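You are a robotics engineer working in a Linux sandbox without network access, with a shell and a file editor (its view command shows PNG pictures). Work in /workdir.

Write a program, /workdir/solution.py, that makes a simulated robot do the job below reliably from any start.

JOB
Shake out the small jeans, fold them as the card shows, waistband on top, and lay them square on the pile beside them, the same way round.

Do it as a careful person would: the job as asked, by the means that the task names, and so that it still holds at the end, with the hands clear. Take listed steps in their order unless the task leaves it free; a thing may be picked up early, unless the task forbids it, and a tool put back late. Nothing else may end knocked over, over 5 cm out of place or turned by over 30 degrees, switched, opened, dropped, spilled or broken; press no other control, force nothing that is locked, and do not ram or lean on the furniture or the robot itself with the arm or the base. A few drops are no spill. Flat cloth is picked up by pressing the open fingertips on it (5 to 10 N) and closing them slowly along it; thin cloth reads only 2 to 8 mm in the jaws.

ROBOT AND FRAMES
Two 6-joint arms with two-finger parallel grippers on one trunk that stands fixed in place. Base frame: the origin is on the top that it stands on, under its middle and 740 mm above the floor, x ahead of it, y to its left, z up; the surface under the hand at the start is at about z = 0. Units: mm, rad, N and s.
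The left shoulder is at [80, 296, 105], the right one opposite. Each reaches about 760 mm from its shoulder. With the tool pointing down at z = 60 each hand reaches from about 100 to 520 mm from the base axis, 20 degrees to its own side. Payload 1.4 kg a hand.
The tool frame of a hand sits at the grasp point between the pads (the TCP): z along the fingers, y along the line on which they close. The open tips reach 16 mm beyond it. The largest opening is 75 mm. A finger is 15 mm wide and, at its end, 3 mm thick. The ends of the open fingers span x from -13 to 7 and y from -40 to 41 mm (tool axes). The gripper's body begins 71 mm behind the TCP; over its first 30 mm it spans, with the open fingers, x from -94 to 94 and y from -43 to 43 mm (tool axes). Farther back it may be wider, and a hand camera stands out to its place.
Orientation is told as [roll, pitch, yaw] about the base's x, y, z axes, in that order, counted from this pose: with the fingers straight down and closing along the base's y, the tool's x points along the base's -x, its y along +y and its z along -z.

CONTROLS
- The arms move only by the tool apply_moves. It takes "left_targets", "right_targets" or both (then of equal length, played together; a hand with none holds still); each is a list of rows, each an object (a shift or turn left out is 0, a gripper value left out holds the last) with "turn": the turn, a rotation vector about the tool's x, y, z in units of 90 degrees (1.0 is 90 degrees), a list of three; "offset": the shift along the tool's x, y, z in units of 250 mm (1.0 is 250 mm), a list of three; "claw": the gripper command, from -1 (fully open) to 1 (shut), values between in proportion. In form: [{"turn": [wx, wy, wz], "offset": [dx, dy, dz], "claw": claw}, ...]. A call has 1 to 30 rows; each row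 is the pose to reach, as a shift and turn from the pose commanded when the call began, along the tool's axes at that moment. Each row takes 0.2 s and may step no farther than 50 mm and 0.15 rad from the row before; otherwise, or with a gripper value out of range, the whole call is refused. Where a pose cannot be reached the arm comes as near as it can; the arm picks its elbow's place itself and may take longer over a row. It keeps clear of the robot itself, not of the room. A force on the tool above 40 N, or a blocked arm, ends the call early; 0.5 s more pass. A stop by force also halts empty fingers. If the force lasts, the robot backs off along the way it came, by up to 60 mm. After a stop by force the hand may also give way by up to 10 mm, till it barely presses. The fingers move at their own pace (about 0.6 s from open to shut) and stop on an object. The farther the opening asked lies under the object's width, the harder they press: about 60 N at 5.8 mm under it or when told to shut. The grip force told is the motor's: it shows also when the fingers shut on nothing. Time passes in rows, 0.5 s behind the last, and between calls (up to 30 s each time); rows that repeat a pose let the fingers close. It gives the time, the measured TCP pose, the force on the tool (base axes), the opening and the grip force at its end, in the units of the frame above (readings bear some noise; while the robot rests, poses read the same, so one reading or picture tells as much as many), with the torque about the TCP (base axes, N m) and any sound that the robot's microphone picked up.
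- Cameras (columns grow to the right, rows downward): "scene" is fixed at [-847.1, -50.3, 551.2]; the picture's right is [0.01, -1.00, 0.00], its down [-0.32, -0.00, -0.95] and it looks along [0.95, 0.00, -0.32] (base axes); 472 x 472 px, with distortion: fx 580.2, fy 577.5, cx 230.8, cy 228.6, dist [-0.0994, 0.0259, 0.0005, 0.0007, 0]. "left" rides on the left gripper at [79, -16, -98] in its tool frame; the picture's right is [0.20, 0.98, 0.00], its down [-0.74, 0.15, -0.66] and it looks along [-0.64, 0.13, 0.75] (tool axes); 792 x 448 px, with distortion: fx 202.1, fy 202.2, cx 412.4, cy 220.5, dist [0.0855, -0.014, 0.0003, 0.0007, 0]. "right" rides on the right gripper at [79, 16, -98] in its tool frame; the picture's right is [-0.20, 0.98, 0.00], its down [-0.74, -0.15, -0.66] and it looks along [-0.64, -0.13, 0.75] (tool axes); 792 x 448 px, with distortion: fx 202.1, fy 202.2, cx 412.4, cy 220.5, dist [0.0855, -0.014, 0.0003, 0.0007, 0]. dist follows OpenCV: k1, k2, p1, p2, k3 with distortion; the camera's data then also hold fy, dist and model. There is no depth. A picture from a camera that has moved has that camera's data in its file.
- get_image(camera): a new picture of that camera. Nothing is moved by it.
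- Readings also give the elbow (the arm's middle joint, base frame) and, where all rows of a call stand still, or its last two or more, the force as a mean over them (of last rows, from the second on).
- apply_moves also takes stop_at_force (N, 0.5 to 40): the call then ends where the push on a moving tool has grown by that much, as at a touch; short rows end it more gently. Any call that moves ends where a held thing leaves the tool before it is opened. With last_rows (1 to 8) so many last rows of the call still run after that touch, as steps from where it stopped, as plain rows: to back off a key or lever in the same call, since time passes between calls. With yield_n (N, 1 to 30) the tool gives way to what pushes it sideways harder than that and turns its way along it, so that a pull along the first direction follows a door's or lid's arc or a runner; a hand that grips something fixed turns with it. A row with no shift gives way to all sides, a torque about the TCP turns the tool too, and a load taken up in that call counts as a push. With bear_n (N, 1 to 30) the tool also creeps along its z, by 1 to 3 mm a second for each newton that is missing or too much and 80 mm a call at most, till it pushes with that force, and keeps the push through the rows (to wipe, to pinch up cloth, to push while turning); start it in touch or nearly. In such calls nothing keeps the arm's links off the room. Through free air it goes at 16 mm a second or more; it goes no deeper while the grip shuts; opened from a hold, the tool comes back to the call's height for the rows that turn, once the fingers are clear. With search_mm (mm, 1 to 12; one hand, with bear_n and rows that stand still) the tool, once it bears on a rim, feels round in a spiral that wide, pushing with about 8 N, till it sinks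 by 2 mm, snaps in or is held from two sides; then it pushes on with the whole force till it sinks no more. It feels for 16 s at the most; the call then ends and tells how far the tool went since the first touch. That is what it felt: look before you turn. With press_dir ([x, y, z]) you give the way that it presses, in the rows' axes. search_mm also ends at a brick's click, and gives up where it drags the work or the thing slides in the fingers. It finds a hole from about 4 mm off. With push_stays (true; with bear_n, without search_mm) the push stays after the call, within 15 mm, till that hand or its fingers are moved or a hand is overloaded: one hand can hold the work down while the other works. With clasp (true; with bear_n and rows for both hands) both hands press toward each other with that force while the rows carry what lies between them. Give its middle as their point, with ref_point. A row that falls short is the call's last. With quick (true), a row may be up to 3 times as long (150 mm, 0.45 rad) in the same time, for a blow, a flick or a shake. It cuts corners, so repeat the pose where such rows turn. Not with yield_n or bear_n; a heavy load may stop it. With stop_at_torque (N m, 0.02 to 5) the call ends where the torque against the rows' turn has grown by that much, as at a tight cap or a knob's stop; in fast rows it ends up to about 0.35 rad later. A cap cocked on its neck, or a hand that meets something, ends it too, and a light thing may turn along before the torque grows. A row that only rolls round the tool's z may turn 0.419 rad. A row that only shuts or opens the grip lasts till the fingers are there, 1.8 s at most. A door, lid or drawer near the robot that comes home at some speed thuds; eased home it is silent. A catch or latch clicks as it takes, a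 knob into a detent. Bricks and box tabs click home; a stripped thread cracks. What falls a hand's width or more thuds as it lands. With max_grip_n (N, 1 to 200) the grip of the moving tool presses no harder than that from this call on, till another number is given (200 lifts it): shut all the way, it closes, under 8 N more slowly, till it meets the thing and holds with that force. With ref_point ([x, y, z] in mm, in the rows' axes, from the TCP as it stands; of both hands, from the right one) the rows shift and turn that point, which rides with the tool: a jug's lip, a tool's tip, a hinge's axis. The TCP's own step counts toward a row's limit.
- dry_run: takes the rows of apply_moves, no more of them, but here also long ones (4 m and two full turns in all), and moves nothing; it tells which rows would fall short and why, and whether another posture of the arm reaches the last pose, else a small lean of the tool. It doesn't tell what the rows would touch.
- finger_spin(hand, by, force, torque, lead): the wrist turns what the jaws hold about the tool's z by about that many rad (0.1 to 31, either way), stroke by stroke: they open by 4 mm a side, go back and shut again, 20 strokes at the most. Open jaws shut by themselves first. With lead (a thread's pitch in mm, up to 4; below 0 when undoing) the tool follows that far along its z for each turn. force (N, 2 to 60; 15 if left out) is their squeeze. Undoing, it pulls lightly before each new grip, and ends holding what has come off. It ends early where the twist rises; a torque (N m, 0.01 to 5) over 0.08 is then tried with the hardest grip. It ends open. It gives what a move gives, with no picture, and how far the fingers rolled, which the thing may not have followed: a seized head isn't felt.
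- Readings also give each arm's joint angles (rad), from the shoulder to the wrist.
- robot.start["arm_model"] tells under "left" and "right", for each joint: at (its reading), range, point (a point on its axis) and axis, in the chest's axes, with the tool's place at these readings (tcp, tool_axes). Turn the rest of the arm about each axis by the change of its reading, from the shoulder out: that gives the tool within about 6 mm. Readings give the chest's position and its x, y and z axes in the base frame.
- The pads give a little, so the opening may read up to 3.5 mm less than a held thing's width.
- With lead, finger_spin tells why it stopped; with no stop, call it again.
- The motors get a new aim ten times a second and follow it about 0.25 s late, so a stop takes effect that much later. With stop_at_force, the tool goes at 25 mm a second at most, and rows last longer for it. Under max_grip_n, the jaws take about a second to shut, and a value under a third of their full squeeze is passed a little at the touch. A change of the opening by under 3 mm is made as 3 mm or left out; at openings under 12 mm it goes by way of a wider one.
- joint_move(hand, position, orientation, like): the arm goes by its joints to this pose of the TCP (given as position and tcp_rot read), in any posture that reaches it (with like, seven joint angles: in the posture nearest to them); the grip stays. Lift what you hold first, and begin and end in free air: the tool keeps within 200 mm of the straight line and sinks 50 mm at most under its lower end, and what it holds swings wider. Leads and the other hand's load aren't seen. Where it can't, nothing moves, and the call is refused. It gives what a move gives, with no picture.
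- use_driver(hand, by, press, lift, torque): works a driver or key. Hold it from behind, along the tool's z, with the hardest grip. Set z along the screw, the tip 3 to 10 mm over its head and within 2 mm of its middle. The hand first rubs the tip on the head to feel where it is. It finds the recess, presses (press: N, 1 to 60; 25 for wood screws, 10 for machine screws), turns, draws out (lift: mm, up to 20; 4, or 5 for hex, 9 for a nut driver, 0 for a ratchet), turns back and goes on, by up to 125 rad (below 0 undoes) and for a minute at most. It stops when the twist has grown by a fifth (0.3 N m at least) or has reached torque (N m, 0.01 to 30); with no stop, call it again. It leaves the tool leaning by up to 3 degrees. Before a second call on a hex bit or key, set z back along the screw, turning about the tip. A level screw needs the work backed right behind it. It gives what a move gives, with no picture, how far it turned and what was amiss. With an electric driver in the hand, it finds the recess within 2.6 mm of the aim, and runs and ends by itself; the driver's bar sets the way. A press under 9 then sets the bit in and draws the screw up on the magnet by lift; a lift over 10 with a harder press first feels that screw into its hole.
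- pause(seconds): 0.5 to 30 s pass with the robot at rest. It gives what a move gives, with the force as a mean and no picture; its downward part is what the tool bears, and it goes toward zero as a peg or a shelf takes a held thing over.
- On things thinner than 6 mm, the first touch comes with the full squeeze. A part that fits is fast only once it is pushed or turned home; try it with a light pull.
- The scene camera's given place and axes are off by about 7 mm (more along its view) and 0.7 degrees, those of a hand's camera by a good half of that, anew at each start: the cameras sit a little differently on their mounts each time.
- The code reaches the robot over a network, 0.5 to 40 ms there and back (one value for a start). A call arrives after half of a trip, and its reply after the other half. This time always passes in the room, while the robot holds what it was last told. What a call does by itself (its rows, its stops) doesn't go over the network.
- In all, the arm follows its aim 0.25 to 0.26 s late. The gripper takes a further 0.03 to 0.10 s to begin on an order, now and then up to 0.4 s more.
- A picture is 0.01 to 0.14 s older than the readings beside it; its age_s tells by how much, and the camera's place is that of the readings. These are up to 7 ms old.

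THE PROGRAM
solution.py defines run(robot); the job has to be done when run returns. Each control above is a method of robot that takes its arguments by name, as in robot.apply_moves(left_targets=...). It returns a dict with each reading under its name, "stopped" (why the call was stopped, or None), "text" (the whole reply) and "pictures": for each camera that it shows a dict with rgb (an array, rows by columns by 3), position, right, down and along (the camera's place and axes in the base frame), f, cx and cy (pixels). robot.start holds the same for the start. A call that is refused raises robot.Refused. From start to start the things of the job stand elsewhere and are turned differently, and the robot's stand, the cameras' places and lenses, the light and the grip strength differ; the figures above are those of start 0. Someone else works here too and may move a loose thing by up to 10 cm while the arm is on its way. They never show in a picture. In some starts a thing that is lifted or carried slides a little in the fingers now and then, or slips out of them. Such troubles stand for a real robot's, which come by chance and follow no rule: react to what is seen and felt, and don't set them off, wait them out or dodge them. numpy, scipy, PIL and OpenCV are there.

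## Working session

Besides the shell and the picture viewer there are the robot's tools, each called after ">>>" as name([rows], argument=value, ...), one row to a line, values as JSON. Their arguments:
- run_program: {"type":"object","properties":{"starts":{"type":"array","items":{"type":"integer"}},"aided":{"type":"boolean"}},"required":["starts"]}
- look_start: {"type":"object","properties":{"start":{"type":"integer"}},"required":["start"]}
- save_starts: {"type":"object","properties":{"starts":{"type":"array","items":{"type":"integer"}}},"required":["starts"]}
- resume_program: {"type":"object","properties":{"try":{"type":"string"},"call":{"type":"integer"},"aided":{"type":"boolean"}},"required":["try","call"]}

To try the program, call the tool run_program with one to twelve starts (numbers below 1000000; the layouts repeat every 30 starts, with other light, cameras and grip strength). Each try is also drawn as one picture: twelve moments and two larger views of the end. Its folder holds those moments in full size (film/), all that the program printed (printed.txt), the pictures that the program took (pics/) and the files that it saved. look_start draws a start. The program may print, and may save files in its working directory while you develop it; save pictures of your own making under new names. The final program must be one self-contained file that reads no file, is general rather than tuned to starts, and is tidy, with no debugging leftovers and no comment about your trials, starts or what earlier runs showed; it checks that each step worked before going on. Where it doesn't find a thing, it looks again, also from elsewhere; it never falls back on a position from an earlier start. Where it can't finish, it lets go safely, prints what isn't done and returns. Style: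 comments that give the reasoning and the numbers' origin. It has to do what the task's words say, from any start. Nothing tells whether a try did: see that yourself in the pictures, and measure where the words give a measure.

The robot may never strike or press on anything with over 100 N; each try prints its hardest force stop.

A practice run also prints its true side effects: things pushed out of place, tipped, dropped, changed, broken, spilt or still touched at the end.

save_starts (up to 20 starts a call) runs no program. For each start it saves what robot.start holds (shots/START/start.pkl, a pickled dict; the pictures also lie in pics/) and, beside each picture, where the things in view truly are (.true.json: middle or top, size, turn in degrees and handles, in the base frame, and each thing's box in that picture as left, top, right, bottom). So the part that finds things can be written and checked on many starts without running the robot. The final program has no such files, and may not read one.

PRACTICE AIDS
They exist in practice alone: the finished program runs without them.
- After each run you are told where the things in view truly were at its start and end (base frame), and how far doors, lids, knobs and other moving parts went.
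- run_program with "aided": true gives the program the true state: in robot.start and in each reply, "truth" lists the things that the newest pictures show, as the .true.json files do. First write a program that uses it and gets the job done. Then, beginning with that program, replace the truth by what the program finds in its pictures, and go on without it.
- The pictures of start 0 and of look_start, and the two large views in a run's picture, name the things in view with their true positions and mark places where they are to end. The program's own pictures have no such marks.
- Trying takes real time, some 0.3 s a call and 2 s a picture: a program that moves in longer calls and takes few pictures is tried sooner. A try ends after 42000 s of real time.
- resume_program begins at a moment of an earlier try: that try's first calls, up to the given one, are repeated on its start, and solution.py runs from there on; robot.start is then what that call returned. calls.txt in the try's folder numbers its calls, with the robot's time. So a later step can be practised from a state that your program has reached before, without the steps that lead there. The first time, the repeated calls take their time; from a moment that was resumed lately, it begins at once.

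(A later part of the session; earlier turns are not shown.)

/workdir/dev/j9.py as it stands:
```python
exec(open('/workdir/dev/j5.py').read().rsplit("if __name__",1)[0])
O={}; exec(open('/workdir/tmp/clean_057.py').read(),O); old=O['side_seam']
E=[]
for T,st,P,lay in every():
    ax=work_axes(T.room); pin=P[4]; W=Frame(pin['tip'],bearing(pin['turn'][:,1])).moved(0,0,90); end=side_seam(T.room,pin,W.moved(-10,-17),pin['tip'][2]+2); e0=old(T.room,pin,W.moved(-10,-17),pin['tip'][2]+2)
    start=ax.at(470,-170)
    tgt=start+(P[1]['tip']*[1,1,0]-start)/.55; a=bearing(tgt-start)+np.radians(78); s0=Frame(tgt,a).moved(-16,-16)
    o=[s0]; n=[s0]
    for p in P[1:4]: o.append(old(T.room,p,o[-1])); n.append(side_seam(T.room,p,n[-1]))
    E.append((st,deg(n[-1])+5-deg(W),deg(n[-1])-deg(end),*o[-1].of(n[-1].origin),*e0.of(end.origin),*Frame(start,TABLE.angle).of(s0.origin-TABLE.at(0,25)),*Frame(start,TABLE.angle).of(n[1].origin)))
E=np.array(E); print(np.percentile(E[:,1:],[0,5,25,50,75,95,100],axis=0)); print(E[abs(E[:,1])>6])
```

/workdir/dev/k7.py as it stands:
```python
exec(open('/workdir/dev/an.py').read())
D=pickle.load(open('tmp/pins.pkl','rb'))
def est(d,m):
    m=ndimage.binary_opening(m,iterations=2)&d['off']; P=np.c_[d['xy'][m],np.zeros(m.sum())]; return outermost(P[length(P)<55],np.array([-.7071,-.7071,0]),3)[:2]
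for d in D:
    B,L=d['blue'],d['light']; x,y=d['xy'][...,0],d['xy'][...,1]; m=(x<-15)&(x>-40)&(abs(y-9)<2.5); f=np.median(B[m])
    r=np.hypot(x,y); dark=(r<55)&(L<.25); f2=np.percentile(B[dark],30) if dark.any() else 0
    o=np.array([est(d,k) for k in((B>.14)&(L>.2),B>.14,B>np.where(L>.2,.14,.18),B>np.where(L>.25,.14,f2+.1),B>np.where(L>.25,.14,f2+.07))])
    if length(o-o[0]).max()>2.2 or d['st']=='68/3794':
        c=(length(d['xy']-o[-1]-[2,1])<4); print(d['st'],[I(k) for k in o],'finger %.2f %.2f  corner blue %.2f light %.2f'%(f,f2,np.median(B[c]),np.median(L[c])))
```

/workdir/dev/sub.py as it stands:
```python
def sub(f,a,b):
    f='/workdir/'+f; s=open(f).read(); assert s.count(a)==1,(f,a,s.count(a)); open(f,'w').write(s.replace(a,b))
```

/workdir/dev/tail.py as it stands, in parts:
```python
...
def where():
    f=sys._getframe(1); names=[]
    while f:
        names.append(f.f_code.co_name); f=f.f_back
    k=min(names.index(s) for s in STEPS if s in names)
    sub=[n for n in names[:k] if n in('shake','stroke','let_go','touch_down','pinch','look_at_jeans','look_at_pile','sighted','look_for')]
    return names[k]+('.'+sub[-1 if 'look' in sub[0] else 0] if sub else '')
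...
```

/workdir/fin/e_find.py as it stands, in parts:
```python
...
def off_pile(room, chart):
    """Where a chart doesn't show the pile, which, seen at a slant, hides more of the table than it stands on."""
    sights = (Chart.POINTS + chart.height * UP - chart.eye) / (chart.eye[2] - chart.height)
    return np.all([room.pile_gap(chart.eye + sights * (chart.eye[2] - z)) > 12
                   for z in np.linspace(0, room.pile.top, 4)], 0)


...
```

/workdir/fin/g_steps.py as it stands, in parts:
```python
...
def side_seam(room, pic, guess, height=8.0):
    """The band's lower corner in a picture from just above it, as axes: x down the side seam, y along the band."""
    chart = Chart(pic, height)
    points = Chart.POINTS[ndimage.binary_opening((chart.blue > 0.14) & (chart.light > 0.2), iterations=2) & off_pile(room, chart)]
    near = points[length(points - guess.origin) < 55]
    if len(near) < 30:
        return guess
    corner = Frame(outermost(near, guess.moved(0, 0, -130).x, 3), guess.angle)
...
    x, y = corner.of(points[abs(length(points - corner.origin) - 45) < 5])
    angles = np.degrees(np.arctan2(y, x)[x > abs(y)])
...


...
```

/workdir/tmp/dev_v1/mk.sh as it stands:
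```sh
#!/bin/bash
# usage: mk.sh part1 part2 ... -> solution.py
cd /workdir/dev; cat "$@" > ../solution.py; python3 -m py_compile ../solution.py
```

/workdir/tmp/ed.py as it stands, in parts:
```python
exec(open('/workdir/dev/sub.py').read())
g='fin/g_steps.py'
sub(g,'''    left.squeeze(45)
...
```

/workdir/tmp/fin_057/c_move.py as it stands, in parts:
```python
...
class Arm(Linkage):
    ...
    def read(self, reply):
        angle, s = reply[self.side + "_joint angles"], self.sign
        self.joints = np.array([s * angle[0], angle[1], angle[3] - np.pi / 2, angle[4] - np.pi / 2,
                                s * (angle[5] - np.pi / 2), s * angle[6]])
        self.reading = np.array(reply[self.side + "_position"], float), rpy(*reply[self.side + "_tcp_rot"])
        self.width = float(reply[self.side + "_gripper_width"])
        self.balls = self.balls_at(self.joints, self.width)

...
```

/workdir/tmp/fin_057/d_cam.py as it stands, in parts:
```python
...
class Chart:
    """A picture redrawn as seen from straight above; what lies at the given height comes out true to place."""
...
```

```bash
cd /workdir && python3 - <<'EOF'
exec(open('dev/sub.py').read())
f='fin/g_steps.py'
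sub(f,'''    points = Chart.POINTS[ndimage.binary_opening((chart.blue > 0.14) & (chart.light > 0.2), iterations=2) & off_pile(room, chart)]
''','''    denim = chart.blue > np.where(chart.light > 0.25, 0.14, 0.2)      # in the hand's shade it is as dark as the fingers, but bluer
    points = Chart.POINTS[ndimage.binary_opening(denim, iterations=2) & off_pile(room, chart)]
''')
EOF
sed -i 's/print(E\[abs(E\[:,1\])>6\])/print(E[(abs(E[:,1])>8)|(abs(E[:,3:7]).max(1)>2),:7])/' dev/j9.py; python3 dev/j9.py; sed -i 's/0, 0, -130).x, 3)/0, 0, -135).x, 3)/' fin/g_steps.py; python3 dev/j9.py
sed -e 's/for k in((B>.14)&(L>.2),.*)\])$/for k in((B>.14)\&(L>.2),B>np.where(L>.25,.14,.2))])/' -e 's/>2.2/>1.2/' dev/k7.py > tmp/k7b.py; python3 tmp/k7b.py
```

```text
[[-10.  -10.   -1.7 -31.   -1.9  -0.9   6.9 183.6   7.5 217. ]
 [ -1.   -5.   -0.4  -2.9   0.   -0.8  12.8 188.5  17.7 219. ]
 [  0.   -0.8   0.   -0.6   0.   -0.3  23.5 195.7  35.7 224.1]
 [  1.    3.    0.4  -0.3   0.5  -0.1  32.4 203.2  44.3 228.2]
 [  3.8   7.8   1.    0.    0.7   0.   47.5 207.2  56.  232.9]
 [ 30.   13.5   4.2   0.1   1.1   0.2  53.7 214.1  68.9 243.8]
 [ 37.   23.   35.    0.7   5.6  18.3  60.5 217.6  82.3 256.6]]
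[[1593.     3.    23.     0.4   -0.6    5.6   18.3]
 [1686.    27.    -1.     3.9   -3.     0.3   -0.6]
 [1717.    14.     5.    -1.     0.7    0.     0. ]
 [1748.    31.     1.     4.9   -2.4    0.9   -0.8]
 [2399.    37.     7.    35.   -31.     0.9   -0.8]
 [2802.    13.    -3.     0.4   -0.1    0.2   -0.4]
 [3050.    -3.     1.     4.7   -5.5    0.     0. ]
 [3081.    12.     8.     0.     0.     0.     0. ]
 [3143.    25.    -5.     1.    -0.8    0.9   -0.8]
 [3329.    25.     3.     3.3   -2.5    0.4   -0. ]
 [3360.   -10.     4.     0.     0.     0.1    0.2]
 [3515.    35.     5.     4.3   -3.7    0.9   -0.9]
 [3732.    24.    -5.     0.3   -0.6    0.7   -0.7]
 [3794.    33.     3.     3.4   -2.6    0.     0. ]]
[[-14.  -10.   -5.9 -31.2  -9.1  -0.5   6.9 183.6   7.5 217. ]
 [ -2.   -4.8  -1.5  -2.6  -1.9   0.   12.8 188.5  18.1 218.8]
 [ -1.   -0.8  -0.4   0.    0.    0.   23.5 195.7  35.7 224.1]
 [  1.    3.    0.    0.    0.    0.   32.4 203.2  44.6 227.5]
 [  2.8   7.    0.    0.1   0.    0.   47.5 207.2  56.  232.4]
 [ 29.8  13.2   3.1   1.2   0.    0.8  53.7 214.1  69.3 243.6]
 [ 37.   22.   35.    6.    0.   30.3  60.5 217.6  82.3 256.6]]
[[1593.     2.    22.     0.     0.    -9.1   30.3]
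 [1686.    26.    -2.     2.7   -2.5    0.     0. ]
 [1717.    13.     4.    -1.7    1.9    0.     0. ]
 [1748.    31.     2.     3.8   -2.6    0.     0. ]
 [2399.    37.     7.    35.   -31.2   -2.1    2.1]
 [2492.     1.     1.    -1.8    2.1    0.     0. ]
 [2616.     1.     6.    -2.     1.2    0.     0. ]
 [2802.    13.    -2.     0.     0.     0.     0. ]
 [3050.   -14.   -10.    -5.9    6.     0.     0. ]
 [3081.    12.     8.    -0.4    0.     0.     0. ]
 [3143.    26.    -3.     0.4   -0.5    0.     0. ]
 [3329.    24.     3.     2.1   -1.9    0.     0. ]
 [3360.   -11.     3.    -0.4    0.2    0.     0. ]
 [3515.    34.     4.     3.7   -3.6   -0.7    0.8]
 [3732.    23.    -4.     0.     0.     0.     0. ]
 [3794.    33.     3.     3.2   -2.6    0.     0. ]]
1593 [[6, 3], [-3, 33]] finger -0.09 -0.11  corner blue 0.27 light 0.38
2399 [[18, -16], [16, -14]] finger -0.10 -0.10  corner blue 0.27 light 0.50
2399 [[20, -9], [13, -3]] finger -0.11 -0.11  corner blue 0.21 light 0.47
2399 [[14, -5], [13, -3]] finger -0.12 -0.12  corner blue 0.29 light 0.44
2430 [[6, 4], [4, 4]] finger -0.10 -0.10  corner blue 0.30 light 0.28
2957 [[-3, 1], [-5, 2]] finger 0.05 0.07  corner blue 0.38 light 0.28
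2957 [[0, -2], [-16, 3]] finger 0.11 0.08  corner blue 0.42 light 0.18
3608 [[-4, -3], [-6, -2]] finger -0.02 -0.02  corner blue 0.36 light 0.27
3794 [[0, -4], [-2, -2]] finger -0.04 -0.05  corner blue 0.36 light 0.27
47/134 [[-12, -4], [-13, -3]] finger -0.02 -0.02  corner blue 0.33 light 0.30
49/1841 [[-4, -4], [-10, -1]] finger 0.01 0.00  corner blue 0.36 light 0.25
52/2027 [[-8, -2], [-11, -1]] finger -0.04 -0.06  corner blue 0.30 light 0.30
68/3794 [[14, -9], [-10, -1]] finger 0.02 0.01  corner blue 0.35 light 0.23
68/3794 [[5, -5], [6, -5]] finger 0.02 0.00  corner blue 0.36 light 0.29
68/3794 [[11, -7], [-1, 1]] finger 0.00 -0.00  corner blue 0.35 light 0.16
```

```bash
cd /workdir && sed -i 's/0, 0, -135).x, 3)/0, 0, -130).x, 3)/; s/np.where(chart.light > 0.25, 0.14, 0.2)      #/np.where(chart.light > 0.2, 0.14, 0.18)      #/' fin/g_steps.py; python3 dev/j9.py; sed -i 's/L>.25,.14,.2)/L>.2,.14,.18)/; s/-.7071,-.7071/-.6428,-.766/' tmp/k7b.py; python3 tmp/k7b.py; dev/mk.sh; diff tmp/clean_057.py solution.py; awk '{ if (length($0)>130) print FILENAME": "FNR": "length($0) }' solution.py
```

```text
[[-10.  -10.   -1.7 -31.   -1.3  -0.9   6.9 183.6   7.5 217. ]
 [ -1.   -5.   -0.4  -2.9   0.   -0.8  12.8 188.5  17.7 219. ]
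 [  0.   -0.8   0.   -0.6   0.   -0.3  23.5 195.7  35.7 224.1]
 [  1.    3.    0.4  -0.3   0.4  -0.1  32.4 203.2  44.3 228.2]
 [  3.8   7.    1.    0.    0.7   0.   47.5 207.2  56.  232.9]
 [ 30.   12.    4.2   0.1   1.    0.1  53.7 214.1  68.9 243.8]
 [ 37.   18.   35.    0.7   1.4   0.8  60.5 217.6  82.3 256.6]]
[[1686.    27.    -1.     3.9   -3.     0.3   -0.6]
 [1717.    14.     5.    -1.     0.7    0.     0. ]
 [1748.    31.     1.     4.9   -2.4    0.9   -0.8]
 [2399.    37.     7.    35.   -31.     0.9   -0.8]
 [2802.    13.    -3.     0.4   -0.1    0.2   -0.4]
 [3050.    -3.     1.     4.7   -5.5    0.     0. ]
 [3081.    12.     8.     0.     0.     0.     0. ]
 [3143.    25.    -5.     1.    -0.8    0.9   -0.8]
 [3329.    25.     3.     3.3   -2.5    0.4   -0. ]
 [3360.   -10.     4.     0.     0.     0.1    0.2]
 [3515.    35.     5.     4.3   -3.7    0.9   -0.9]
 [3732.    24.    -5.     0.3   -0.6    0.7   -0.7]
 [3794.    33.     3.     3.4   -2.6    0.     0. ]]
2399 [[21, -10], [18, -7]] finger -0.11 -0.11  corner blue 0.26 light 0.48
2399 [[15, -6], [13, -4]] finger -0.12 -0.12  corner blue 0.30 light 0.45
2430 [[6, 4], [5, 3]] finger -0.10 -0.10  corner blue 0.30 light 0.28
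2957 [[-3, 1], [-4, 2]] finger 0.05 0.07  corner blue 0.38 light 0.28
2957 [[1, -2], [-15, 3]] finger 0.11 0.08  corner blue 0.42 light 0.18
3608 [[-4, -3], [-6, -2]] finger -0.02 -0.02  corner blue 0.36 light 0.29
3794 [[0, -4], [-1, -2]] finger -0.04 -0.05  corner blue 0.36 light 0.27
49/1841 [[-4, -4], [-9, -2]] finger 0.01 0.00  corner blue 0.35 light 0.29
52/2027 [[-8, -3], [-10, -2]] finger -0.04 -0.06  corner blue 0.30 light 0.33
68/3794 [[16, -10], [-9, -2]] finger 0.02 0.01  corner blue 0.35 light 0.24
68/3794 [[8, -7], [8, -7]] finger 0.02 0.00  corner blue 0.31 light 0.34
68/3794 [[14, -8], [2, -1]] finger 0.00 -0.00  corner blue 0.23 light 0.26
797c797
< def find_corner(points, guess, span, depth, doubt):
---
> def find_corner(points, guess, span=(15, 85), depth=15, doubt=35):
1051c1051
<         found = find_corner(nearest(loose_cloth(room, chart), corner.origin), corner, (15, 85), 15, 35)
---
>         found = find_corner(nearest(loose_cloth(room, chart), corner.origin), corner)
1077,1078c1077,1078
< def free_corner(room, pic):
<     """The band's far corner after a lay, unless it is tucked under: then the outline is blunt there."""
---
> def free_corner(room, pic, hand):
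>     """The band's far corner after a lay, 205 mm from the hand, unless it is tucked under: then the outline is blunt there."""
1084c1084,1085
<         return corner if opening_angle(points, corner) < 118 else None
---
>         if abs(length((corner - hand)[:2]) - 205) < 50 and opening_angle(points, corner) < 118:
>             return corner
1096c1097
<     return free_corner(room, watch(arm.other))
---
>     return free_corner(room, watch(arm.other), arm.tip)
1102c1103,1104
<     points = Chart.POINTS[ndimage.binary_opening((chart.blue > 0.14) & (chart.light > 0.2), iterations=2) & off_pile(room, chart)]
---
>     denim = chart.blue > np.where(chart.light > 0.2, 0.14, 0.18)      # in the hand's shade it is as dark as the fingers, but bluer
>     points = Chart.POINTS[ndimage.binary_opening(denim, iterations=2) & off_pile(room, chart)]
1106,1108c1108,1112
<     guess = Frame(outermost(near, guess.moved(0, 0, -135).x, 3), guess.angle)
<     seam = find_corner(points, guess, (8, 50), 12, 22)
<     return Frame(guess.origin, seam.angle) if seam and abs(seam.angle - guess.angle) < 0.3 else guess
---
>     corner = Frame(outermost(near, guess.moved(0, 0, -130).x, 3), guess.angle)
>     # On a ring round the corner, the cloth begins at the seam. 45 mm down, the hip has flared out by 4 degrees.
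>     x, y = corner.of(points[abs(length(points - corner.origin) - 45) < 5])
>     angles = np.degrees(np.arctan2(y, x)[x > abs(y)])
>     return corner.moved(0, 0, np.clip(np.percentile(angles, 1) + 4, -25, 25)) if len(angles) else corner
1113c1117
< BOTH_HALVES = 3.5       # half of the band, two layers, reads 3 mm in the jaws; both halves read 4 or more
---
> BOTH_HALVES = 3.5       # half of the band, two layers, reads 3 mm when flat in the jaws; both halves read 4 or more
1118c1122
<     # As the band is folded over, the lower corner rolls outward by some 25 mm: keep looking at it on the way.
---
>     # As the band is folded over, the lower corner rolls outward by some 25 mm and swivels: keep looking at it on the way.
1216a1221,1224
>             right.squeeze(0)
>         elif right.width > 6.5:     # lying flat, the halves read 5 mm: an edge is pleated, so go back and come in again
>             right.squeeze(FULL_OPEN)
>             right.follow([leg[-1:] for leg in way[3:0:-1] + way[2:-1]], 14, (trim, trim))
solution.py: 912: 131
solution.py: 1103: 131
```

```bash
cd /workdir; awk 'length>125{print FILENAME": "FNR": "length}' fin/*.py; awk 'length>130{print FNR": "$0}' solution.py; cat dev/mk.sh
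```

```text
fin/f_grip.py: 61: 131
fin/g_steps.py: 142: 126
fin/g_steps.py: 167: 131
fin/g_steps.py: 331: 129
fin/g_steps.py: 337: 126
fin/g_steps.py: 476: 127
912:     """Knots for let_go: the hand gives way upward, draws the fingers out along themselves so that they drag nothing, and rises."""
1103:     denim = chart.blue > np.where(chart.light > 0.2, 0.14, 0.18)      # in the hand's shade it is as dark as the fingers, but bluer
#!/bin/bash
# usage: mk.sh [dev parts] -> solution.py from fin/*.py and the dev parts
cd /workdir; cat fin/*.py > solution.py; for f in "$@"; do cat dev/$f.py >> solution.py; done; python3 -m py_compile solution.py
```

```bash
cd /workdir; python3 - <<'E'
exec(open('dev/sub.py').read())
sub('fin/f_grip.py','''    """Knots for let_go: the hand gives way upward, draws the fingers out along themselves so that they drag nothing, and rises."""''','''    """Knots for let_go: the hand gives way upward, draws the fingers out along themselves (so they drag nothing), rises."""''')
sub('fin/g_steps.py','''    denim = chart.blue > np.where(chart.light > 0.2, 0.14, 0.18)      # in the hand's shade it is as dark as the fingers, but bluer
''','''    # In the hand's shade the denim is as dark as the fingers, but bluer.
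    denim = chart.blue > np.where(chart.light > 0.2, 0.14, 0.18)
''')
E
dev/mk.sh; cp solution.py tmp/clean_069.py; rm -rf tmp/fin_069; cp -r fin tmp/fin_069; wc -l solution.py; cat solution.py | sed -n 1,520p
```

```text
1452 solution.py
"""Shake out the small jeans, fold them leg on leg and in three, and lay them on their pile.

The right hand does the work and the left hand's camera watches. Gravity does the smoothing:
  1. Look round, calibrate both hands on the table's mottling, find the card, the pile and the heap.
  2. Turn back the leg that covers the waistband, take the band's corner, hang the jeans and shake them.
  3. Lay them so that the band's other corner lies free, bring the held one onto it, grip both and hang them
     leg on leg. The left hand holds the band for a moment, so that the right one can take it flat.
  4. Draw the jeans out on the table and lay the waist back over the legs.
  5. Pinch the band and the legs under it, lift, and lay the packet on the pile; the hems fold under. Pat it flat.
Lengths are in mm, forces in N, and angles in rad unless a name or comment says degrees.
"""
import re
from collections import namedtuple

import cv2
import numpy as np
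from scipy import ndimage
from scipy.linalg import block_diag
from scipy.optimize import least_squares
from scipy.spatial.transform import Rotation


class Trouble(Exception):
    """A step can't go on."""


# ------------------------------------------------------------------ geometry
UP = np.array([0.0, 0.0, 1.0])
TOOL_DOWN = np.diag([-1.0, 1.0, -1.0])
HALF_TURN = np.diag([-1.0, -1.0, 1.0])      # the jaws grip the same when rolled by half a turn


def turn_about(axis, angle):
    """Rotation matrices about a base axis (0, 1, 2) for an array of angles."""
    angle = np.asarray(angle, float)
    i, j = (axis + 1) % 3, (axis + 2) % 3
    R = np.zeros(angle.shape + (3, 3))
    R[..., axis, axis] = 1.0
    R[..., i, i] = R[..., j, j] = np.cos(angle)
    R[..., j, i] = np.sin(angle)
    R[..., i, j] = -R[..., j, i]
    return R


def rpy(roll, pitch, yaw):
    return turn_about(2, yaw) @ turn_about(1, pitch) @ turn_about(0, roll) @ TOOL_DOWN


def rotvec(R):
    return Rotation.from_matrix(R).as_rotvec()


def rotmat(v):
    return Rotation.from_rotvec(v).as_matrix()


def length(v):
    return np.linalg.norm(v, axis=-1)


def bearing(v):
    return float(np.arctan2(v[1], v[0]))


class Frame:
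    """Level axes with their origin on the table: x along a bearing, y to its left. Its methods take degrees."""

    def __init__(self, origin, angle):
        self.origin, self.angle = np.array([origin[0], origin[1], 0.0]), angle
        self.x, self.y, _ = turn_about(2, angle).T

    def at(self, x, y, z=0.0):
        return self.origin + np.stack(np.broadcast_arrays(x, y, z), -1) @ np.array([self.x, self.y, UP])

    def of(self, points):
        offset = np.asarray(points)[..., :2] - self.origin[:2]
        return offset @ self.x[:2], offset @ self.y[:2]

    def moved(self, x, y, turn=0.0):
        return Frame(self.at(x, y), self.angle + np.radians(turn))

    def area(self, xs, ys, z):
        """Nine points that span a level rectangle."""
        return self.at(*np.meshgrid(np.linspace(*xs, 3), np.linspace(*ys, 3)), z).reshape(-1, 3)

    def closing(self, along, tilt=0.0):
        """The tool's turn when it closes along this bearing, the fingers tilted from straight down towards it."""
        return rpy(np.radians(tilt), 0.0, self.angle + np.radians(along - 90))

    def pointing(self, towards, rise, roll=0.0):
        """The tool's turn when it points along this bearing and rises from level; unrolled, its camera is below."""
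        return rpy(0.0, -np.radians(90 + rise), self.angle + np.radians(towards)) @ turn_about(2, np.radians(roll))


# The robot is bolted on askew: the table runs 45 degrees to its right, and y points at the wall behind it.
TABLE = Frame((0.0, 0.0), -np.pi / 4)

# ------------------------------------------------------------------ the arms' geometry
# Lengths are read off robot.start["arm_model"]. Joint angles are counted here from the posture "upper arm
# upright, tool straight down", with the same signs for both arms: turn, shoulder, elbow, pitch, side, roll.
SHOULDER_OUT, SHOULDER_UP, UPPER_ARM, WRIST_DROP = 20.0, 105.0, 264.0, 74.0
FOREARM = np.array([245.0, 0.0, 60.0])
WRIST_TO_TCP = np.array([44.0, 0.0, 166.3])
TIP, FULL_OPEN = 16.0, 75.0         # the fingertips lie TIP beyond the TCP
# The joints' ranges, less 0.06 rad, and less what would stretch the elbow or bring two wrist axes into line.
Q_LOW = np.array([-2.5, -1.47, -1.0, -3.04, -1.3, -2.0])
Q_HIGH = np.array([2.5, 2.0, 1.42, -0.09, 1.3, 2.0])


def wrist_angles(q):
    """The hand's pitch and its two other wrist angles."""
    return np.stack([q[..., 1] + q[..., 2] + q[..., 3], q[..., 4], q[..., 5]], -1)


class Linkage:
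    """Where the parts of one arm are at given joint angles; all methods take arrays of postures."""

    def __init__(self, side):
        self.side, self.sign = side, 1.0 if side == "right" else -1.0
        self.base = np.array([60.0, -300.0 * self.sign, 0.0])
        # What the motors' readings miss, found by calibrate(): an angle for each joint, a shift of the
        # whole arm, and how the camera sits off its told place (three shifts, three turns).
        self.bias, self.shift, self.mount = np.zeros(6), np.zeros(3), np.zeros(6)

    def chain(self, q):
        """Shoulder, elbow, knuckle and wrist points, the wrist link's axes, and the tool's pose."""
        q = np.asarray(q, float) + self.bias
        Ra = turn_about(2, q[..., 0])
        shoulder = self.base + self.shift + Ra @ np.array([SHOULDER_OUT, 0, SHOULDER_UP])
        elbow = shoulder + Ra @ turn_about(1, q[..., 1]) @ (UPPER_ARM * UP)
        knuckle = elbow + Ra @ turn_about(1, q[..., 1] + q[..., 2]) @ FOREARM
        Rw = Ra @ turn_about(1, q[..., 1] + q[..., 2] + q[..., 3])
        wrist = knuckle - Rw @ (WRIST_DROP * UP)
        R = Rw @ turn_about(0, -q[..., 4]) @ turn_about(2, -q[..., 5]) @ TOOL_DOWN
        return shoulder, elbow, knuckle, wrist, Rw, wrist + R @ WRIST_TO_TCP, R

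    def pose_at(self, q):
        return self.chain(q)[5:]

    def reading_at(self, q):
        """The tool's pose as the robot itself reckons it."""
        p, R = self.pose_at(q - self.bias)
        return p - self.shift, R

    def tip_at(self, q):
        p, R = self.pose_at(q)
        return p + TIP * R[..., 2]

    def camera_on(self, p, R):
        """Place and axes (rows: right, down, along) of the hand's camera, from the mount's nominal figures."""
        s = self.sign
        axes = np.array([[-0.202 * s, 0.979, 0.0], [-0.738, -0.152 * s, -0.657], [-0.644, -0.133 * s, 0.754]])
        return p + R @ np.array([79.0, 16.0 * s, -98.0]), axes @ np.swapaxes(R, -1, -2)

    def reach(self, tip, wrist):
        """Joint angles that put the fingertips at a place, given the wrist angles."""
        wrist = wrist + wrist_angles(self.bias)
        Rw = turn_about(1, wrist[..., 0])
        R = Rw @ turn_about(0, -wrist[..., 1]) @ turn_about(2, -wrist[..., 2]) @ TOOL_DOWN
        hand = R @ (WRIST_TO_TCP + TIP * UP) - Rw @ (WRIST_DROP * UP)
        t = tip - self.base - self.shift
        ahead = np.sqrt(np.maximum(t[..., 0] ** 2 + t[..., 1] ** 2 - hand[..., 1] ** 2, 1.0))
        turn = np.arctan2(t[..., 1], t[..., 0]) - np.arctan2(hand[..., 1], ahead)
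        r, z = ahead - hand[..., 0] - SHOULDER_OUT, t[..., 2] - hand[..., 2] - SHOULDER_UP
        a, b, d = UPPER_ARM, length(FOREARM), np.hypot(r, z)
        shoulder = np.arctan2(r, z) - np.arccos(np.clip((a * a + d * d - b * b) / (2 * a * d), -1, 1))
        elbow = np.arctan2(FOREARM[2], FOREARM[0]) + np.arcsin(np.clip((a * a + b * b - d * d) / (2 * a * b), -1, 1))
        pitch = wrist[..., 0] - shoulder - elbow
        return np.stack([turn, shoulder, elbow, pitch, wrist[..., 1], wrist[..., 2]], -1) - self.bias

    def shifted(self, q, by):
        return np.clip(self.reach(self.tip_at(q) + by, wrist_angles(q)), Q_LOW, Q_HIGH)

    def balls_at(self, q, opening=FULL_OPEN):
        """The arm as balls (centres, radii): 0-3 fingers, 4-10 gripper, 11-12 camera, 13-15 wrist, then links."""
        shoulder, elbow, knuckle, wrist, Rw, p, R = self.chain(q)
        h, s = opening / 2, self.sign
        hand = np.array([[-3, h + 2, 10, 6], [-3, -h - 2, 10, 6], [-10, h + 7, -25, 15], [-10, -h - 7, -25, 15],
                         [-18, h + 11, -62, 20], [-18, -h - 11, -62, 20], [-68, h + 11, -66, 17],
                         [-68, -h - 11, -66, 17], [-44, 30, -88, 34], [-44, -30, -88, 34], [-44, 0, -130, 33],
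                         [88, 16 * s, -104, 22], [30, 10 * s, -115, 14]])
        heel = elbow + turn_about(2, q[..., 0]) @ turn_about(1, q[..., 1] + q[..., 2]) @ (FOREARM * UP)
        links = [wrist, wrist + Rw @ np.array([52.0, 0, 0]), knuckle]
        links += [knuckle + (heel - knuckle) * k for k in (0.25, 0.5, 0.75, 1.0)]
        links += [elbow + (shoulder - elbow) * k for k in (0.0, 0.25, 0.5, 0.75, 1.0)]
        links.append(np.broadcast_to(self.base + 40 * UP, shoulder.shape))
        centres = np.concatenate([p[..., None, :] + hand[:, :3] @ np.swapaxes(R, -1, -2), np.stack(links, -2)], -2)
        return centres, np.r_[hand[:, 3], 36, 40, 42, 32, 32, 34, 42, 48, 38, 33, 33, 44, 40]


# ------------------------------------------------------------------ keeping clear
# The robot's own mast and bases, the wall and the card's shape, as the pictures show them.
MAST_FOOT, MAST_AXIS = 52.0, np.array([-0.34, 0.0, 0.94])       # radius of its foot; it leans back
BASE_BOX = np.array([45.0, 110.0, 85.0])                        # half extents of the space round an arm's base
LINK_MARGIN = np.r_[np.zeros(16), np.full(10, 35.0)]            # the robot keeps links this much farther apart
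WALL = 480.0
CARD_HALF, CARD_DEPTH, CARD_TOP, CARD_LEAN = 210.0, 195.0, 265.0, np.radians(32)
FOLDED_LENGTH, FOLDED_WIDTH = 230.0, 160.0                      # as printed on the card

Card = namedtuple("Card", "foot half")                          # foot: x along its lower edge, from the middle
Pile = namedtuple("Pile", "middle length width top")            # middle: x towards the waistbands


class Room:
    """What the arms must keep off."""

    def __init__(self):
        # Until the card is found, all the back of the table counts as taken.
        self.card, self.pile = Card(TABLE.moved(380, 160), 340.0), None

    def card_gap(self, p):
        (x, y), z = self.card.foot.of(p), p[..., 2]
        face = np.max([z * np.sin(CARD_LEAN) - y * np.cos(CARD_LEAN), y - CARD_DEPTH, z - CARD_TOP], 0)
        return np.hypot(np.maximum(face, 0), np.maximum(abs(x) - self.card.half, 0))

    def pile_gap(self, p):
        x, y = self.pile.middle.of(p)
        outside = np.stack([abs(x) - self.pile.length / 2, abs(y) - self.pile.width / 2, p[..., 2] - self.pile.top], -1)
        return length(np.maximum(outside, 0))

    def clearance(self, arm, q, opening, floor=None):
        """Least gap round an arm. Without a floor to stay above, the fingers may meet the table and the pile."""
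        balls, radii = arm.balls_at(q, opening)

        def apart(part, centres, sizes):
            far = length(balls[..., part, None, :] - centres[..., None, :, :])
            return (far - sizes).min(-1) - radii[part]

        first = 4 if floor is None else 0
        free, outer, hand = slice(first, 16), slice(first, 20), slice(0, 13)
        on_mast = 40 * UP + np.maximum(balls @ MAST_AXIS - 40, 0)[..., None] * MAST_AXIS
        outward = turn_about(2, q[..., 0])[..., 0]
        others, sizes = arm.other.balls
        gaps = [balls[..., free, 2] - radii[free] - (floor or 0.0),
                self.card_gap(balls) - radii - 12,                                  # its place is known to about 10 mm
                WALL - TABLE.of(balls)[1] - radii,
                # The robot judges by its readings, which may be 15 mm off the true place.
                length(balls - on_mast) - np.where(balls[..., 2] < 90 + radii, MAST_FOOT, 28) - radii - 18,
                length(np.maximum(abs(balls[..., hand, :] - arm.base) - BASE_BOX, 0)) - radii[hand],
                apart(hand, balls[..., 20:, :], radii[20:]),                        # hand and upper arm
                apart(slice(11, 12), balls[..., 16:19, :], radii[16:19]),           # camera and forearm
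                apart(outer, others, sizes + LINK_MARGIN) - LINK_MARGIN[outer] - 8,
                # With the wrist near the axis of the arm's base, a small step of the tool would swing the whole arm.
                ((balls[..., 13, :] - arm.base) * outward).sum(-1, keepdims=True) - 75]
        if self.pile is not None:
            gaps.append(self.pile_gap(balls[..., free, :]) - radii[free] - 15)
        return np.concatenate(gaps, -1).min(-1)


# ------------------------------------------------------------------ planning
WRIST_GRID = np.stack(np.meshgrid(np.arange(-2.6, 0.9, 0.22), np.linspace(-1.25, 1.25, 11),
                                  np.linspace(-1.95, 1.95, 17), indexing="ij"), -1)

# A point of a path. The wrist often can't give the turn that is wanted, so weights say how much each of the
# tool's three axes matters there, and slack how far the fingertips may stray.
Knot = namedtuple("Knot", "tip turn weights slack")


def steer(arm, knots, start=None):
    """Joint angles that take the fingertips through knots that lie close together.

    Dynamic programming over a grid of wrist angles finds the best way roughly; least squares then make it
    smooth and exact. Without a start, the arm may begin in any posture.
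    """
    n = len(knots)
    tips, turns, slack = (np.array([getattr(k, part) for k in knots], float) for part in ("tip", "turn", "slack"))
    weights = np.array([np.broadcast_to(k.weights, 3) for k in knots], float)

    def misfit(q, i, most=np.inf):
        p, R = arm.pose_at(q)
        gap = arm.room.clearance(arm, q, 12.0)
        askew = (R - turns[i]) * np.sqrt(np.minimum(weights[i], most))[..., None, :]
        crowded = np.stack([np.maximum(25 - gap, 0) / 30, np.maximum(7 - gap, 0) / 1.5], -1)    # 25 is good, 7 a must
        return np.concatenate([(p + TIP * R[..., 2] - tips[i]) / slack[i][..., None],
                               askew.reshape(q.shape[:-1] + (9,)), crowded], -1)

    total, back = 0.0 if start is None else 4 * ((WRIST_GRID - wrist_angles(start)) ** 2).sum(-1), []
    for i in range(n):
        back.append([])
        for axis in range(3 if i else 0):
            moves = np.stack([ndimage.shift(total, np.eye(3)[axis] * d, order=0, cval=1e9) + 0.2 * d * d
                              for d in range(-2, 3)])
            back[i].append(moves.argmin(0) - 2)
            total = moves.min(0)
        q = arm.reach(tips[i], WRIST_GRID)
        beyond = np.maximum(np.maximum(Q_LOW - q, q - Q_HIGH), 0).sum(-1)
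        near, cost = beyond < 0.4, 400 + 400 * beyond
        cost[near] = np.minimum((misfit(q[near], i, 12.0)[:, 3:] ** 2).sum(-1), 300) + 100 * beyond[near]
        total = total + cost
    cell, wrist = list(np.unravel_index(total.argmin(), total.shape)), []
    for steps in back[::-1]:
        wrist.insert(0, WRIST_GRID[tuple(cell)])
        for axis in reversed(range(len(steps))):
            cell[axis] -= steps[axis][tuple(cell)]
    rough = np.clip(arm.reach(tips, np.array(wrist)), Q_LOW + 1e-3, Q_HIGH - 1e-3)

    every = np.arange(n)
    links = 1.5 * np.kron(np.eye(n) - np.eye(n, k=-1), np.eye(6))[6 * (start is None):]
    anchor = np.zeros(len(links))
    if start is not None:
        anchor[:6] = 1.5 * start

    def jacobian(x):
        r = misfit(x.reshape(n, 6) + 1e-4 * np.eye(7, 6)[:, None], every)
        return np.vstack([block_diag(*np.moveaxis((r[:6] - r[6]) / 1e-4, 0, -1)), links])

    fit = least_squares(lambda x: np.r_[misfit(x.reshape(n, 6), every).ravel(), links @ x - anchor], rough.ravel(),
                        jacobian, bounds=(np.tile(Q_LOW, n), np.tile(Q_HIGH, n)), max_nfev=25, ftol=3e-3)
    return fit.x.reshape(n, 6)


def filled(knots):
    """For each knot, the points that lead up to it from the one before, 45 mm or 0.4 rad apart."""
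    legs = [knots[:1]]
    for a, b in zip(knots, knots[1:]):
        turn = rotvec(a.turn.T @ b.turn)
        n = max(1, round(max(length(b.tip - a.tip) / 45, length(turn) / 0.4)))
        legs.append([Knot(a.tip + (b.tip - a.tip) * k, a.turn @ rotmat(turn * k),
                          np.power(a.weights, 1 - k) * np.power(b.weights, k), a.slack + (b.slack - a.slack) * k)
                     for k in np.arange(1, n + 1) / n])
    return legs


def plan(arm, knots, start=None):
    """A way through knots: for each of them a leg, the postures that lead up to it."""
    legs = filled(knots)
    q = steer(arm, sum(legs, []), start)
    if arm.room.clearance(arm, q, 12.0).min() < -3:
        raise Trouble("there is no room for the arm")
    return np.split(q, np.cumsum([len(leg) for leg in legs])[:-1])


def free_way(arm, start, goal, floor):
    """Postures through which an arm gets from one posture to another in free air."""
    def gap(q):
        return arm.room.clearance(arm, q, FULL_OPEN, floor)

    def free(a, b):
        # 14 mm all round; where an end of the way has less, the arm must draw away from there.
        k = np.linspace(0, 1, 20)[:, None]
        q = a[..., None, :] * (1 - k) + b[..., None, :] * k
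        need = np.min([gap(end) - 0.5 + 25 * abs(q - end).max(-1) for end in (start, goal)], 0)
        return (gap(q) > np.minimum(need, 14.0)).all(-1)

    if free(start, goal):
        return [goal]
    rng = np.random.default_rng(0)
    for spread in (0.25, 0.4, 0.6, 0.6, 0.9, 0.9):
        via = np.clip(start + (goal - start) * rng.random((200, 1)) + rng.normal(0, spread, (200, 6)), Q_LOW, Q_HIGH)
        via = via[free(start, via)]
        via = via[free(via, goal)]
        if len(via):
            far = abs(via - start).max(1) + abs(via - goal).max(1) + 0.2 * abs(via - (start + goal) / 2).sum(1)
            return [via[far.argmin()], goal]
    raise Trouble("the %s arm has no free way" % arm.side)


# ------------------------------------------------------------------ moving
ROW_MM, ROW_RAD = 49.0, 0.147       # just under the longest row allowed
PEEK = 14.0                         # an opening at which the fingers hide little of the hand's picture
STIFFNESS = np.array([80e3, 80e3, 80e3, 10e3, 10e3, 10e3])      # of the soft joints, N mm per rad of lag


class Arm(Linkage):
    """One arm of the robot. It is commanded by joint angles, so that every row is within reach."""

    def __init__(self, robot, room, side):
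        super().__init__(side)
        self.robot, self.room, self.other = robot, room, None
        self.read(robot.start)
        self.aim, self.opening = self.joints, FULL_OPEN
        self.sent = self.reading            # the pose that the next rows count from
        self.cast = None                    # how blue the camera shows the bare table
        self.first_picture = dict(robot.start["pictures"][side], side=side, joints=self.joints)

    def read(self, reply):
        angle, s = reply[self.side + "_joint angles"], self.sign
        self.joints = np.array([s * angle[0], angle[1], angle[3] - np.pi / 2, angle[4] - np.pi / 2,
                                s * (angle[5] - np.pi / 2), s * angle[6]])
        self.reading = np.array(reply[self.side + "_position"], float), rpy(*reply[self.side + "_tcp_rot"])
        self.width = float(reply[self.side + "_gripper_width"])
        self.balls = self.balls_at(self.joints, self.width)

    @property
    def tip(self):
        return self.tip_at(self.joints)

    @property
    def here(self):
        """The knot at which a way from the present aim begins."""
        return Knot(self.tip_at(self.aim), self.pose_at(self.aim)[1], 2, 5)

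    def plan(self, knots):
        return plan(self, [self.here] + knots, start=self.aim)[1:]

    def row_sizes(self, q, mm=ROW_MM, rad=ROW_RAD):
        """How many rows each step of a joint path is worth."""
        p, R = self.reading_at(q)
        turns = rotvec(np.swapaxes(R[:-1], 1, 2) @ R[1:])
        return np.maximum(length(np.diff(p, axis=0)) / mm, length(turns) / rad)

    def paced(self, postures, mm=45.0):
        """Even rows from the present aim through these postures."""
        q = np.vstack([self.aim, *postures])
        fine = np.vstack([q[:1]] + [np.linspace(a, b, 21)[1:] for a, b in zip(q, q[1:])])
        gone = np.r_[0, self.row_sizes(fine, mm, 0.94 * ROW_RAD).cumsum()]
        marks = np.linspace(0, gone[-1], max(int(np.ceil(gone[-1])), 1) + 1)[1:]
        return list(np.stack([np.interp(marks, gone, joint) for joint in fine.T], -1))

    def play(self, goals, quick=False):
        """Go through postures, or pairs of a posture and an opening, a row each; steps too long are split."""
        rows = [np.r_[self.aim, self.opening]]
        for goal in goals:
            goal = np.r_[goal] if isinstance(goal, tuple) else np.r_[goal, rows[-1][6]]
            before = np.r_[rows[-1][:6], goal[6]]
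            size = 8 * self.row_sizes(np.linspace(before[:6], goal[:6], 9)).max() / (3 if quick else 1)
            rows += list(np.linspace(before, goal, max(int(np.ceil(size)), 1) + 1)[1:])
        rows = np.array(rows[1:])
        while len(rows):        # a call takes 30 rows, and its turns are ambiguous from half a turn on
            turned = length(rotvec(self.sent[1].T @ self.reading_at(rows[:30, :6])[1]))
            n = np.argmax(np.r_[turned > 2.7, True])
            done = self.send(rows[:n], quick)
            rows = rows[done:]
            if done < n:
                return self.play([(row[:6], row[6]) for row in rows], quick)

    def send(self, rows, quick):
        """One call. Returns how many of its rows were done."""
        p0, R0 = self.sent
        targets = [{"offset": (R0.T @ (p - p0) / 250).tolist(), "turn": (rotvec(R0.T @ R) / (np.pi / 2)).tolist(),
                    "claw": float(np.clip(1 - 2 * opening / FULL_OPEN, -1, 1))}
                   for p, R, opening in zip(*self.reading_at(rows[:, :6]), rows[:, 6])]
        reply = self.robot.apply_moves(**{self.side + "_targets": targets}, **({"quick": True} if quick else {}))
        self.read(reply)
        # A row that the robot cuts short ends the call; the rest can follow if the hand is still near its way.
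        early = re.search(r"row (\d+)", reply["stopped"] or reply["text"].partition("out of reach")[2])
        done = int(early[1]) if early else len(rows)
        self.aim, self.opening = rows[done - 1, :6], rows[done - 1, 6]
        self.sent = self.reading_at(self.aim)
        fault = reply["stopped"] or (early and length(self.tip - self.tip_at(self.aim)) > 70 and "out of reach")
        if not fault:
            return done
        self.aim, self.sent = self.joints, self.reading
        if "held thing left" in fault:      # also said of cloth that merely gives way; the jaws' width will tell
            return done - 1
        raise Trouble("the %s arm was stopped (%s)" % (self.side, fault))

    def follow(self, legs, mm=45.0, trim=(0.0, 0.0)):
        """Go along the legs of a way at so many mm a row. The trim (see settle) changes evenly on the way."""
        q = np.vstack(legs)
        self.play(self.paced([q + np.linspace(trim[0] + np.zeros(6), trim[1], len(q) + 1)[1:]], mm))

    def way_to(self, goal, opening, floor=85.0):
        """Rows of a free way to a posture, with the fingers over floor (the heap is 75 mm high)."""
        return [(q, opening) for q in self.paced(free_way(self, self.aim, np.asarray(goal, float), floor))]

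    def go(self, goal):
        if not np.allclose(self.aim, goal):
            self.play(self.way_to(goal, PEEK))

    def squeeze(self, opening):
        """Work the jaws alone; such a row lasts till the fingers are there."""
        self.play([(self.aim, opening)])

    def settle(self, tries=2):
        """The soft joints rest off their aim: aim beyond till they read what was asked. Returns that trim."""
        wanted = self.aim
        for _ in range(tries):
            if length(self.tip - self.tip_at(wanted)) > 2.0:
                self.play([self.aim + 0.85 * (wanted - self.joints)] * 2)
        return self.aim - wanted

    def pressing(self, q, force):
        """The aim at which a hand that rests in this posture pushes down with this force."""
        levers = (self.tip_at(q + 1e-4 * np.eye(6)) - self.tip_at(q))[:, 2] / 1e-4
        return np.clip(q - force * levers / STIFFNESS, Q_LOW - 0.04, Q_HIGH + 0.04)

    def picture(self):
        """A new picture, with the camera's pose corrected by what is known of the arm's bias."""
        pic = dict(self.robot.get_image(camera=self.side)["pictures"][self.side], side=self.side, joints=self.joints)
        return dict(corrected(self, pic, 0.0, 0.0, self.mount), cast=self.cast)


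# ------------------------------------------------------------------ seeing
# What the hand hides of the right camera's picture with the jaws at PEEK (pixels); the left one is its mirror image.
HAND_OUTLINE = np.array([(390, 196), (430, 180), (508, 280), (526, 330), (562, 328), (562, 448), (284, 448),
                         (284, 360), (330, 328), (334, 293)])


def axes_of(pic):
    return np.array([pic["right"], pic["down"], pic["along"]], float)


def pixels(pic, sights):
    """Where directions in the camera's axes fall in its picture; those behind or far beside it fall outside."""
    depth = sights[..., 2]
    x, y = sights[..., 0] / np.maximum(depth, 1e-6), sights[..., 1] / np.maximum(depth, 1e-6)
    k1, k2, p1, p2, k3 = pic["dist"]
    r2 = x * x + y * y
    g = 1 + r2 * (k1 + r2 * (k2 + r2 * k3))
    u = pic["f"] * (x * g + 2 * p1 * x * y + p2 * (r2 + 2 * x * x)) + pic["cx"]
    v = pic["fy"] * (y * g + p1 * (r2 + 2 * y * y) + 2 * p2 * x * y) + pic["cy"]
    return np.where(((depth < 1) | (r2 > 4.4))[..., None], -1e4, np.stack([u, v], -1))      # the lens model ends at 4.4


def unhidden(side, shape):
    """Where a hand's picture shows the room."""
    free = np.zeros(shape[:2], np.uint8)
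    free[2:-2, 2:-2] = 1
    return cv2.fillPoly(free, [HAND_OUTLINE * [-1, 1] + [825, 0] if side == "left" else HAND_OUTLINE], 0)


def sampled(pic, points):
    """The colours that a picture shows at a grid of places, and which of them it sees."""
    rgb = cv2.GaussianBlur(pic["rgb"].astype(np.float32), (0, 0), 0.6)
    uv = pixels(pic, (points - pic["position"]) @ axes_of(pic).T).astype(np.float32)
    seen = cv2.remap(unhidden(pic["side"], rgb.shape), uv, None, cv2.INTER_NEAREST) > 0
    return cv2.remap(rgb, uv, None, cv2.INTER_LINEAR), seen
```

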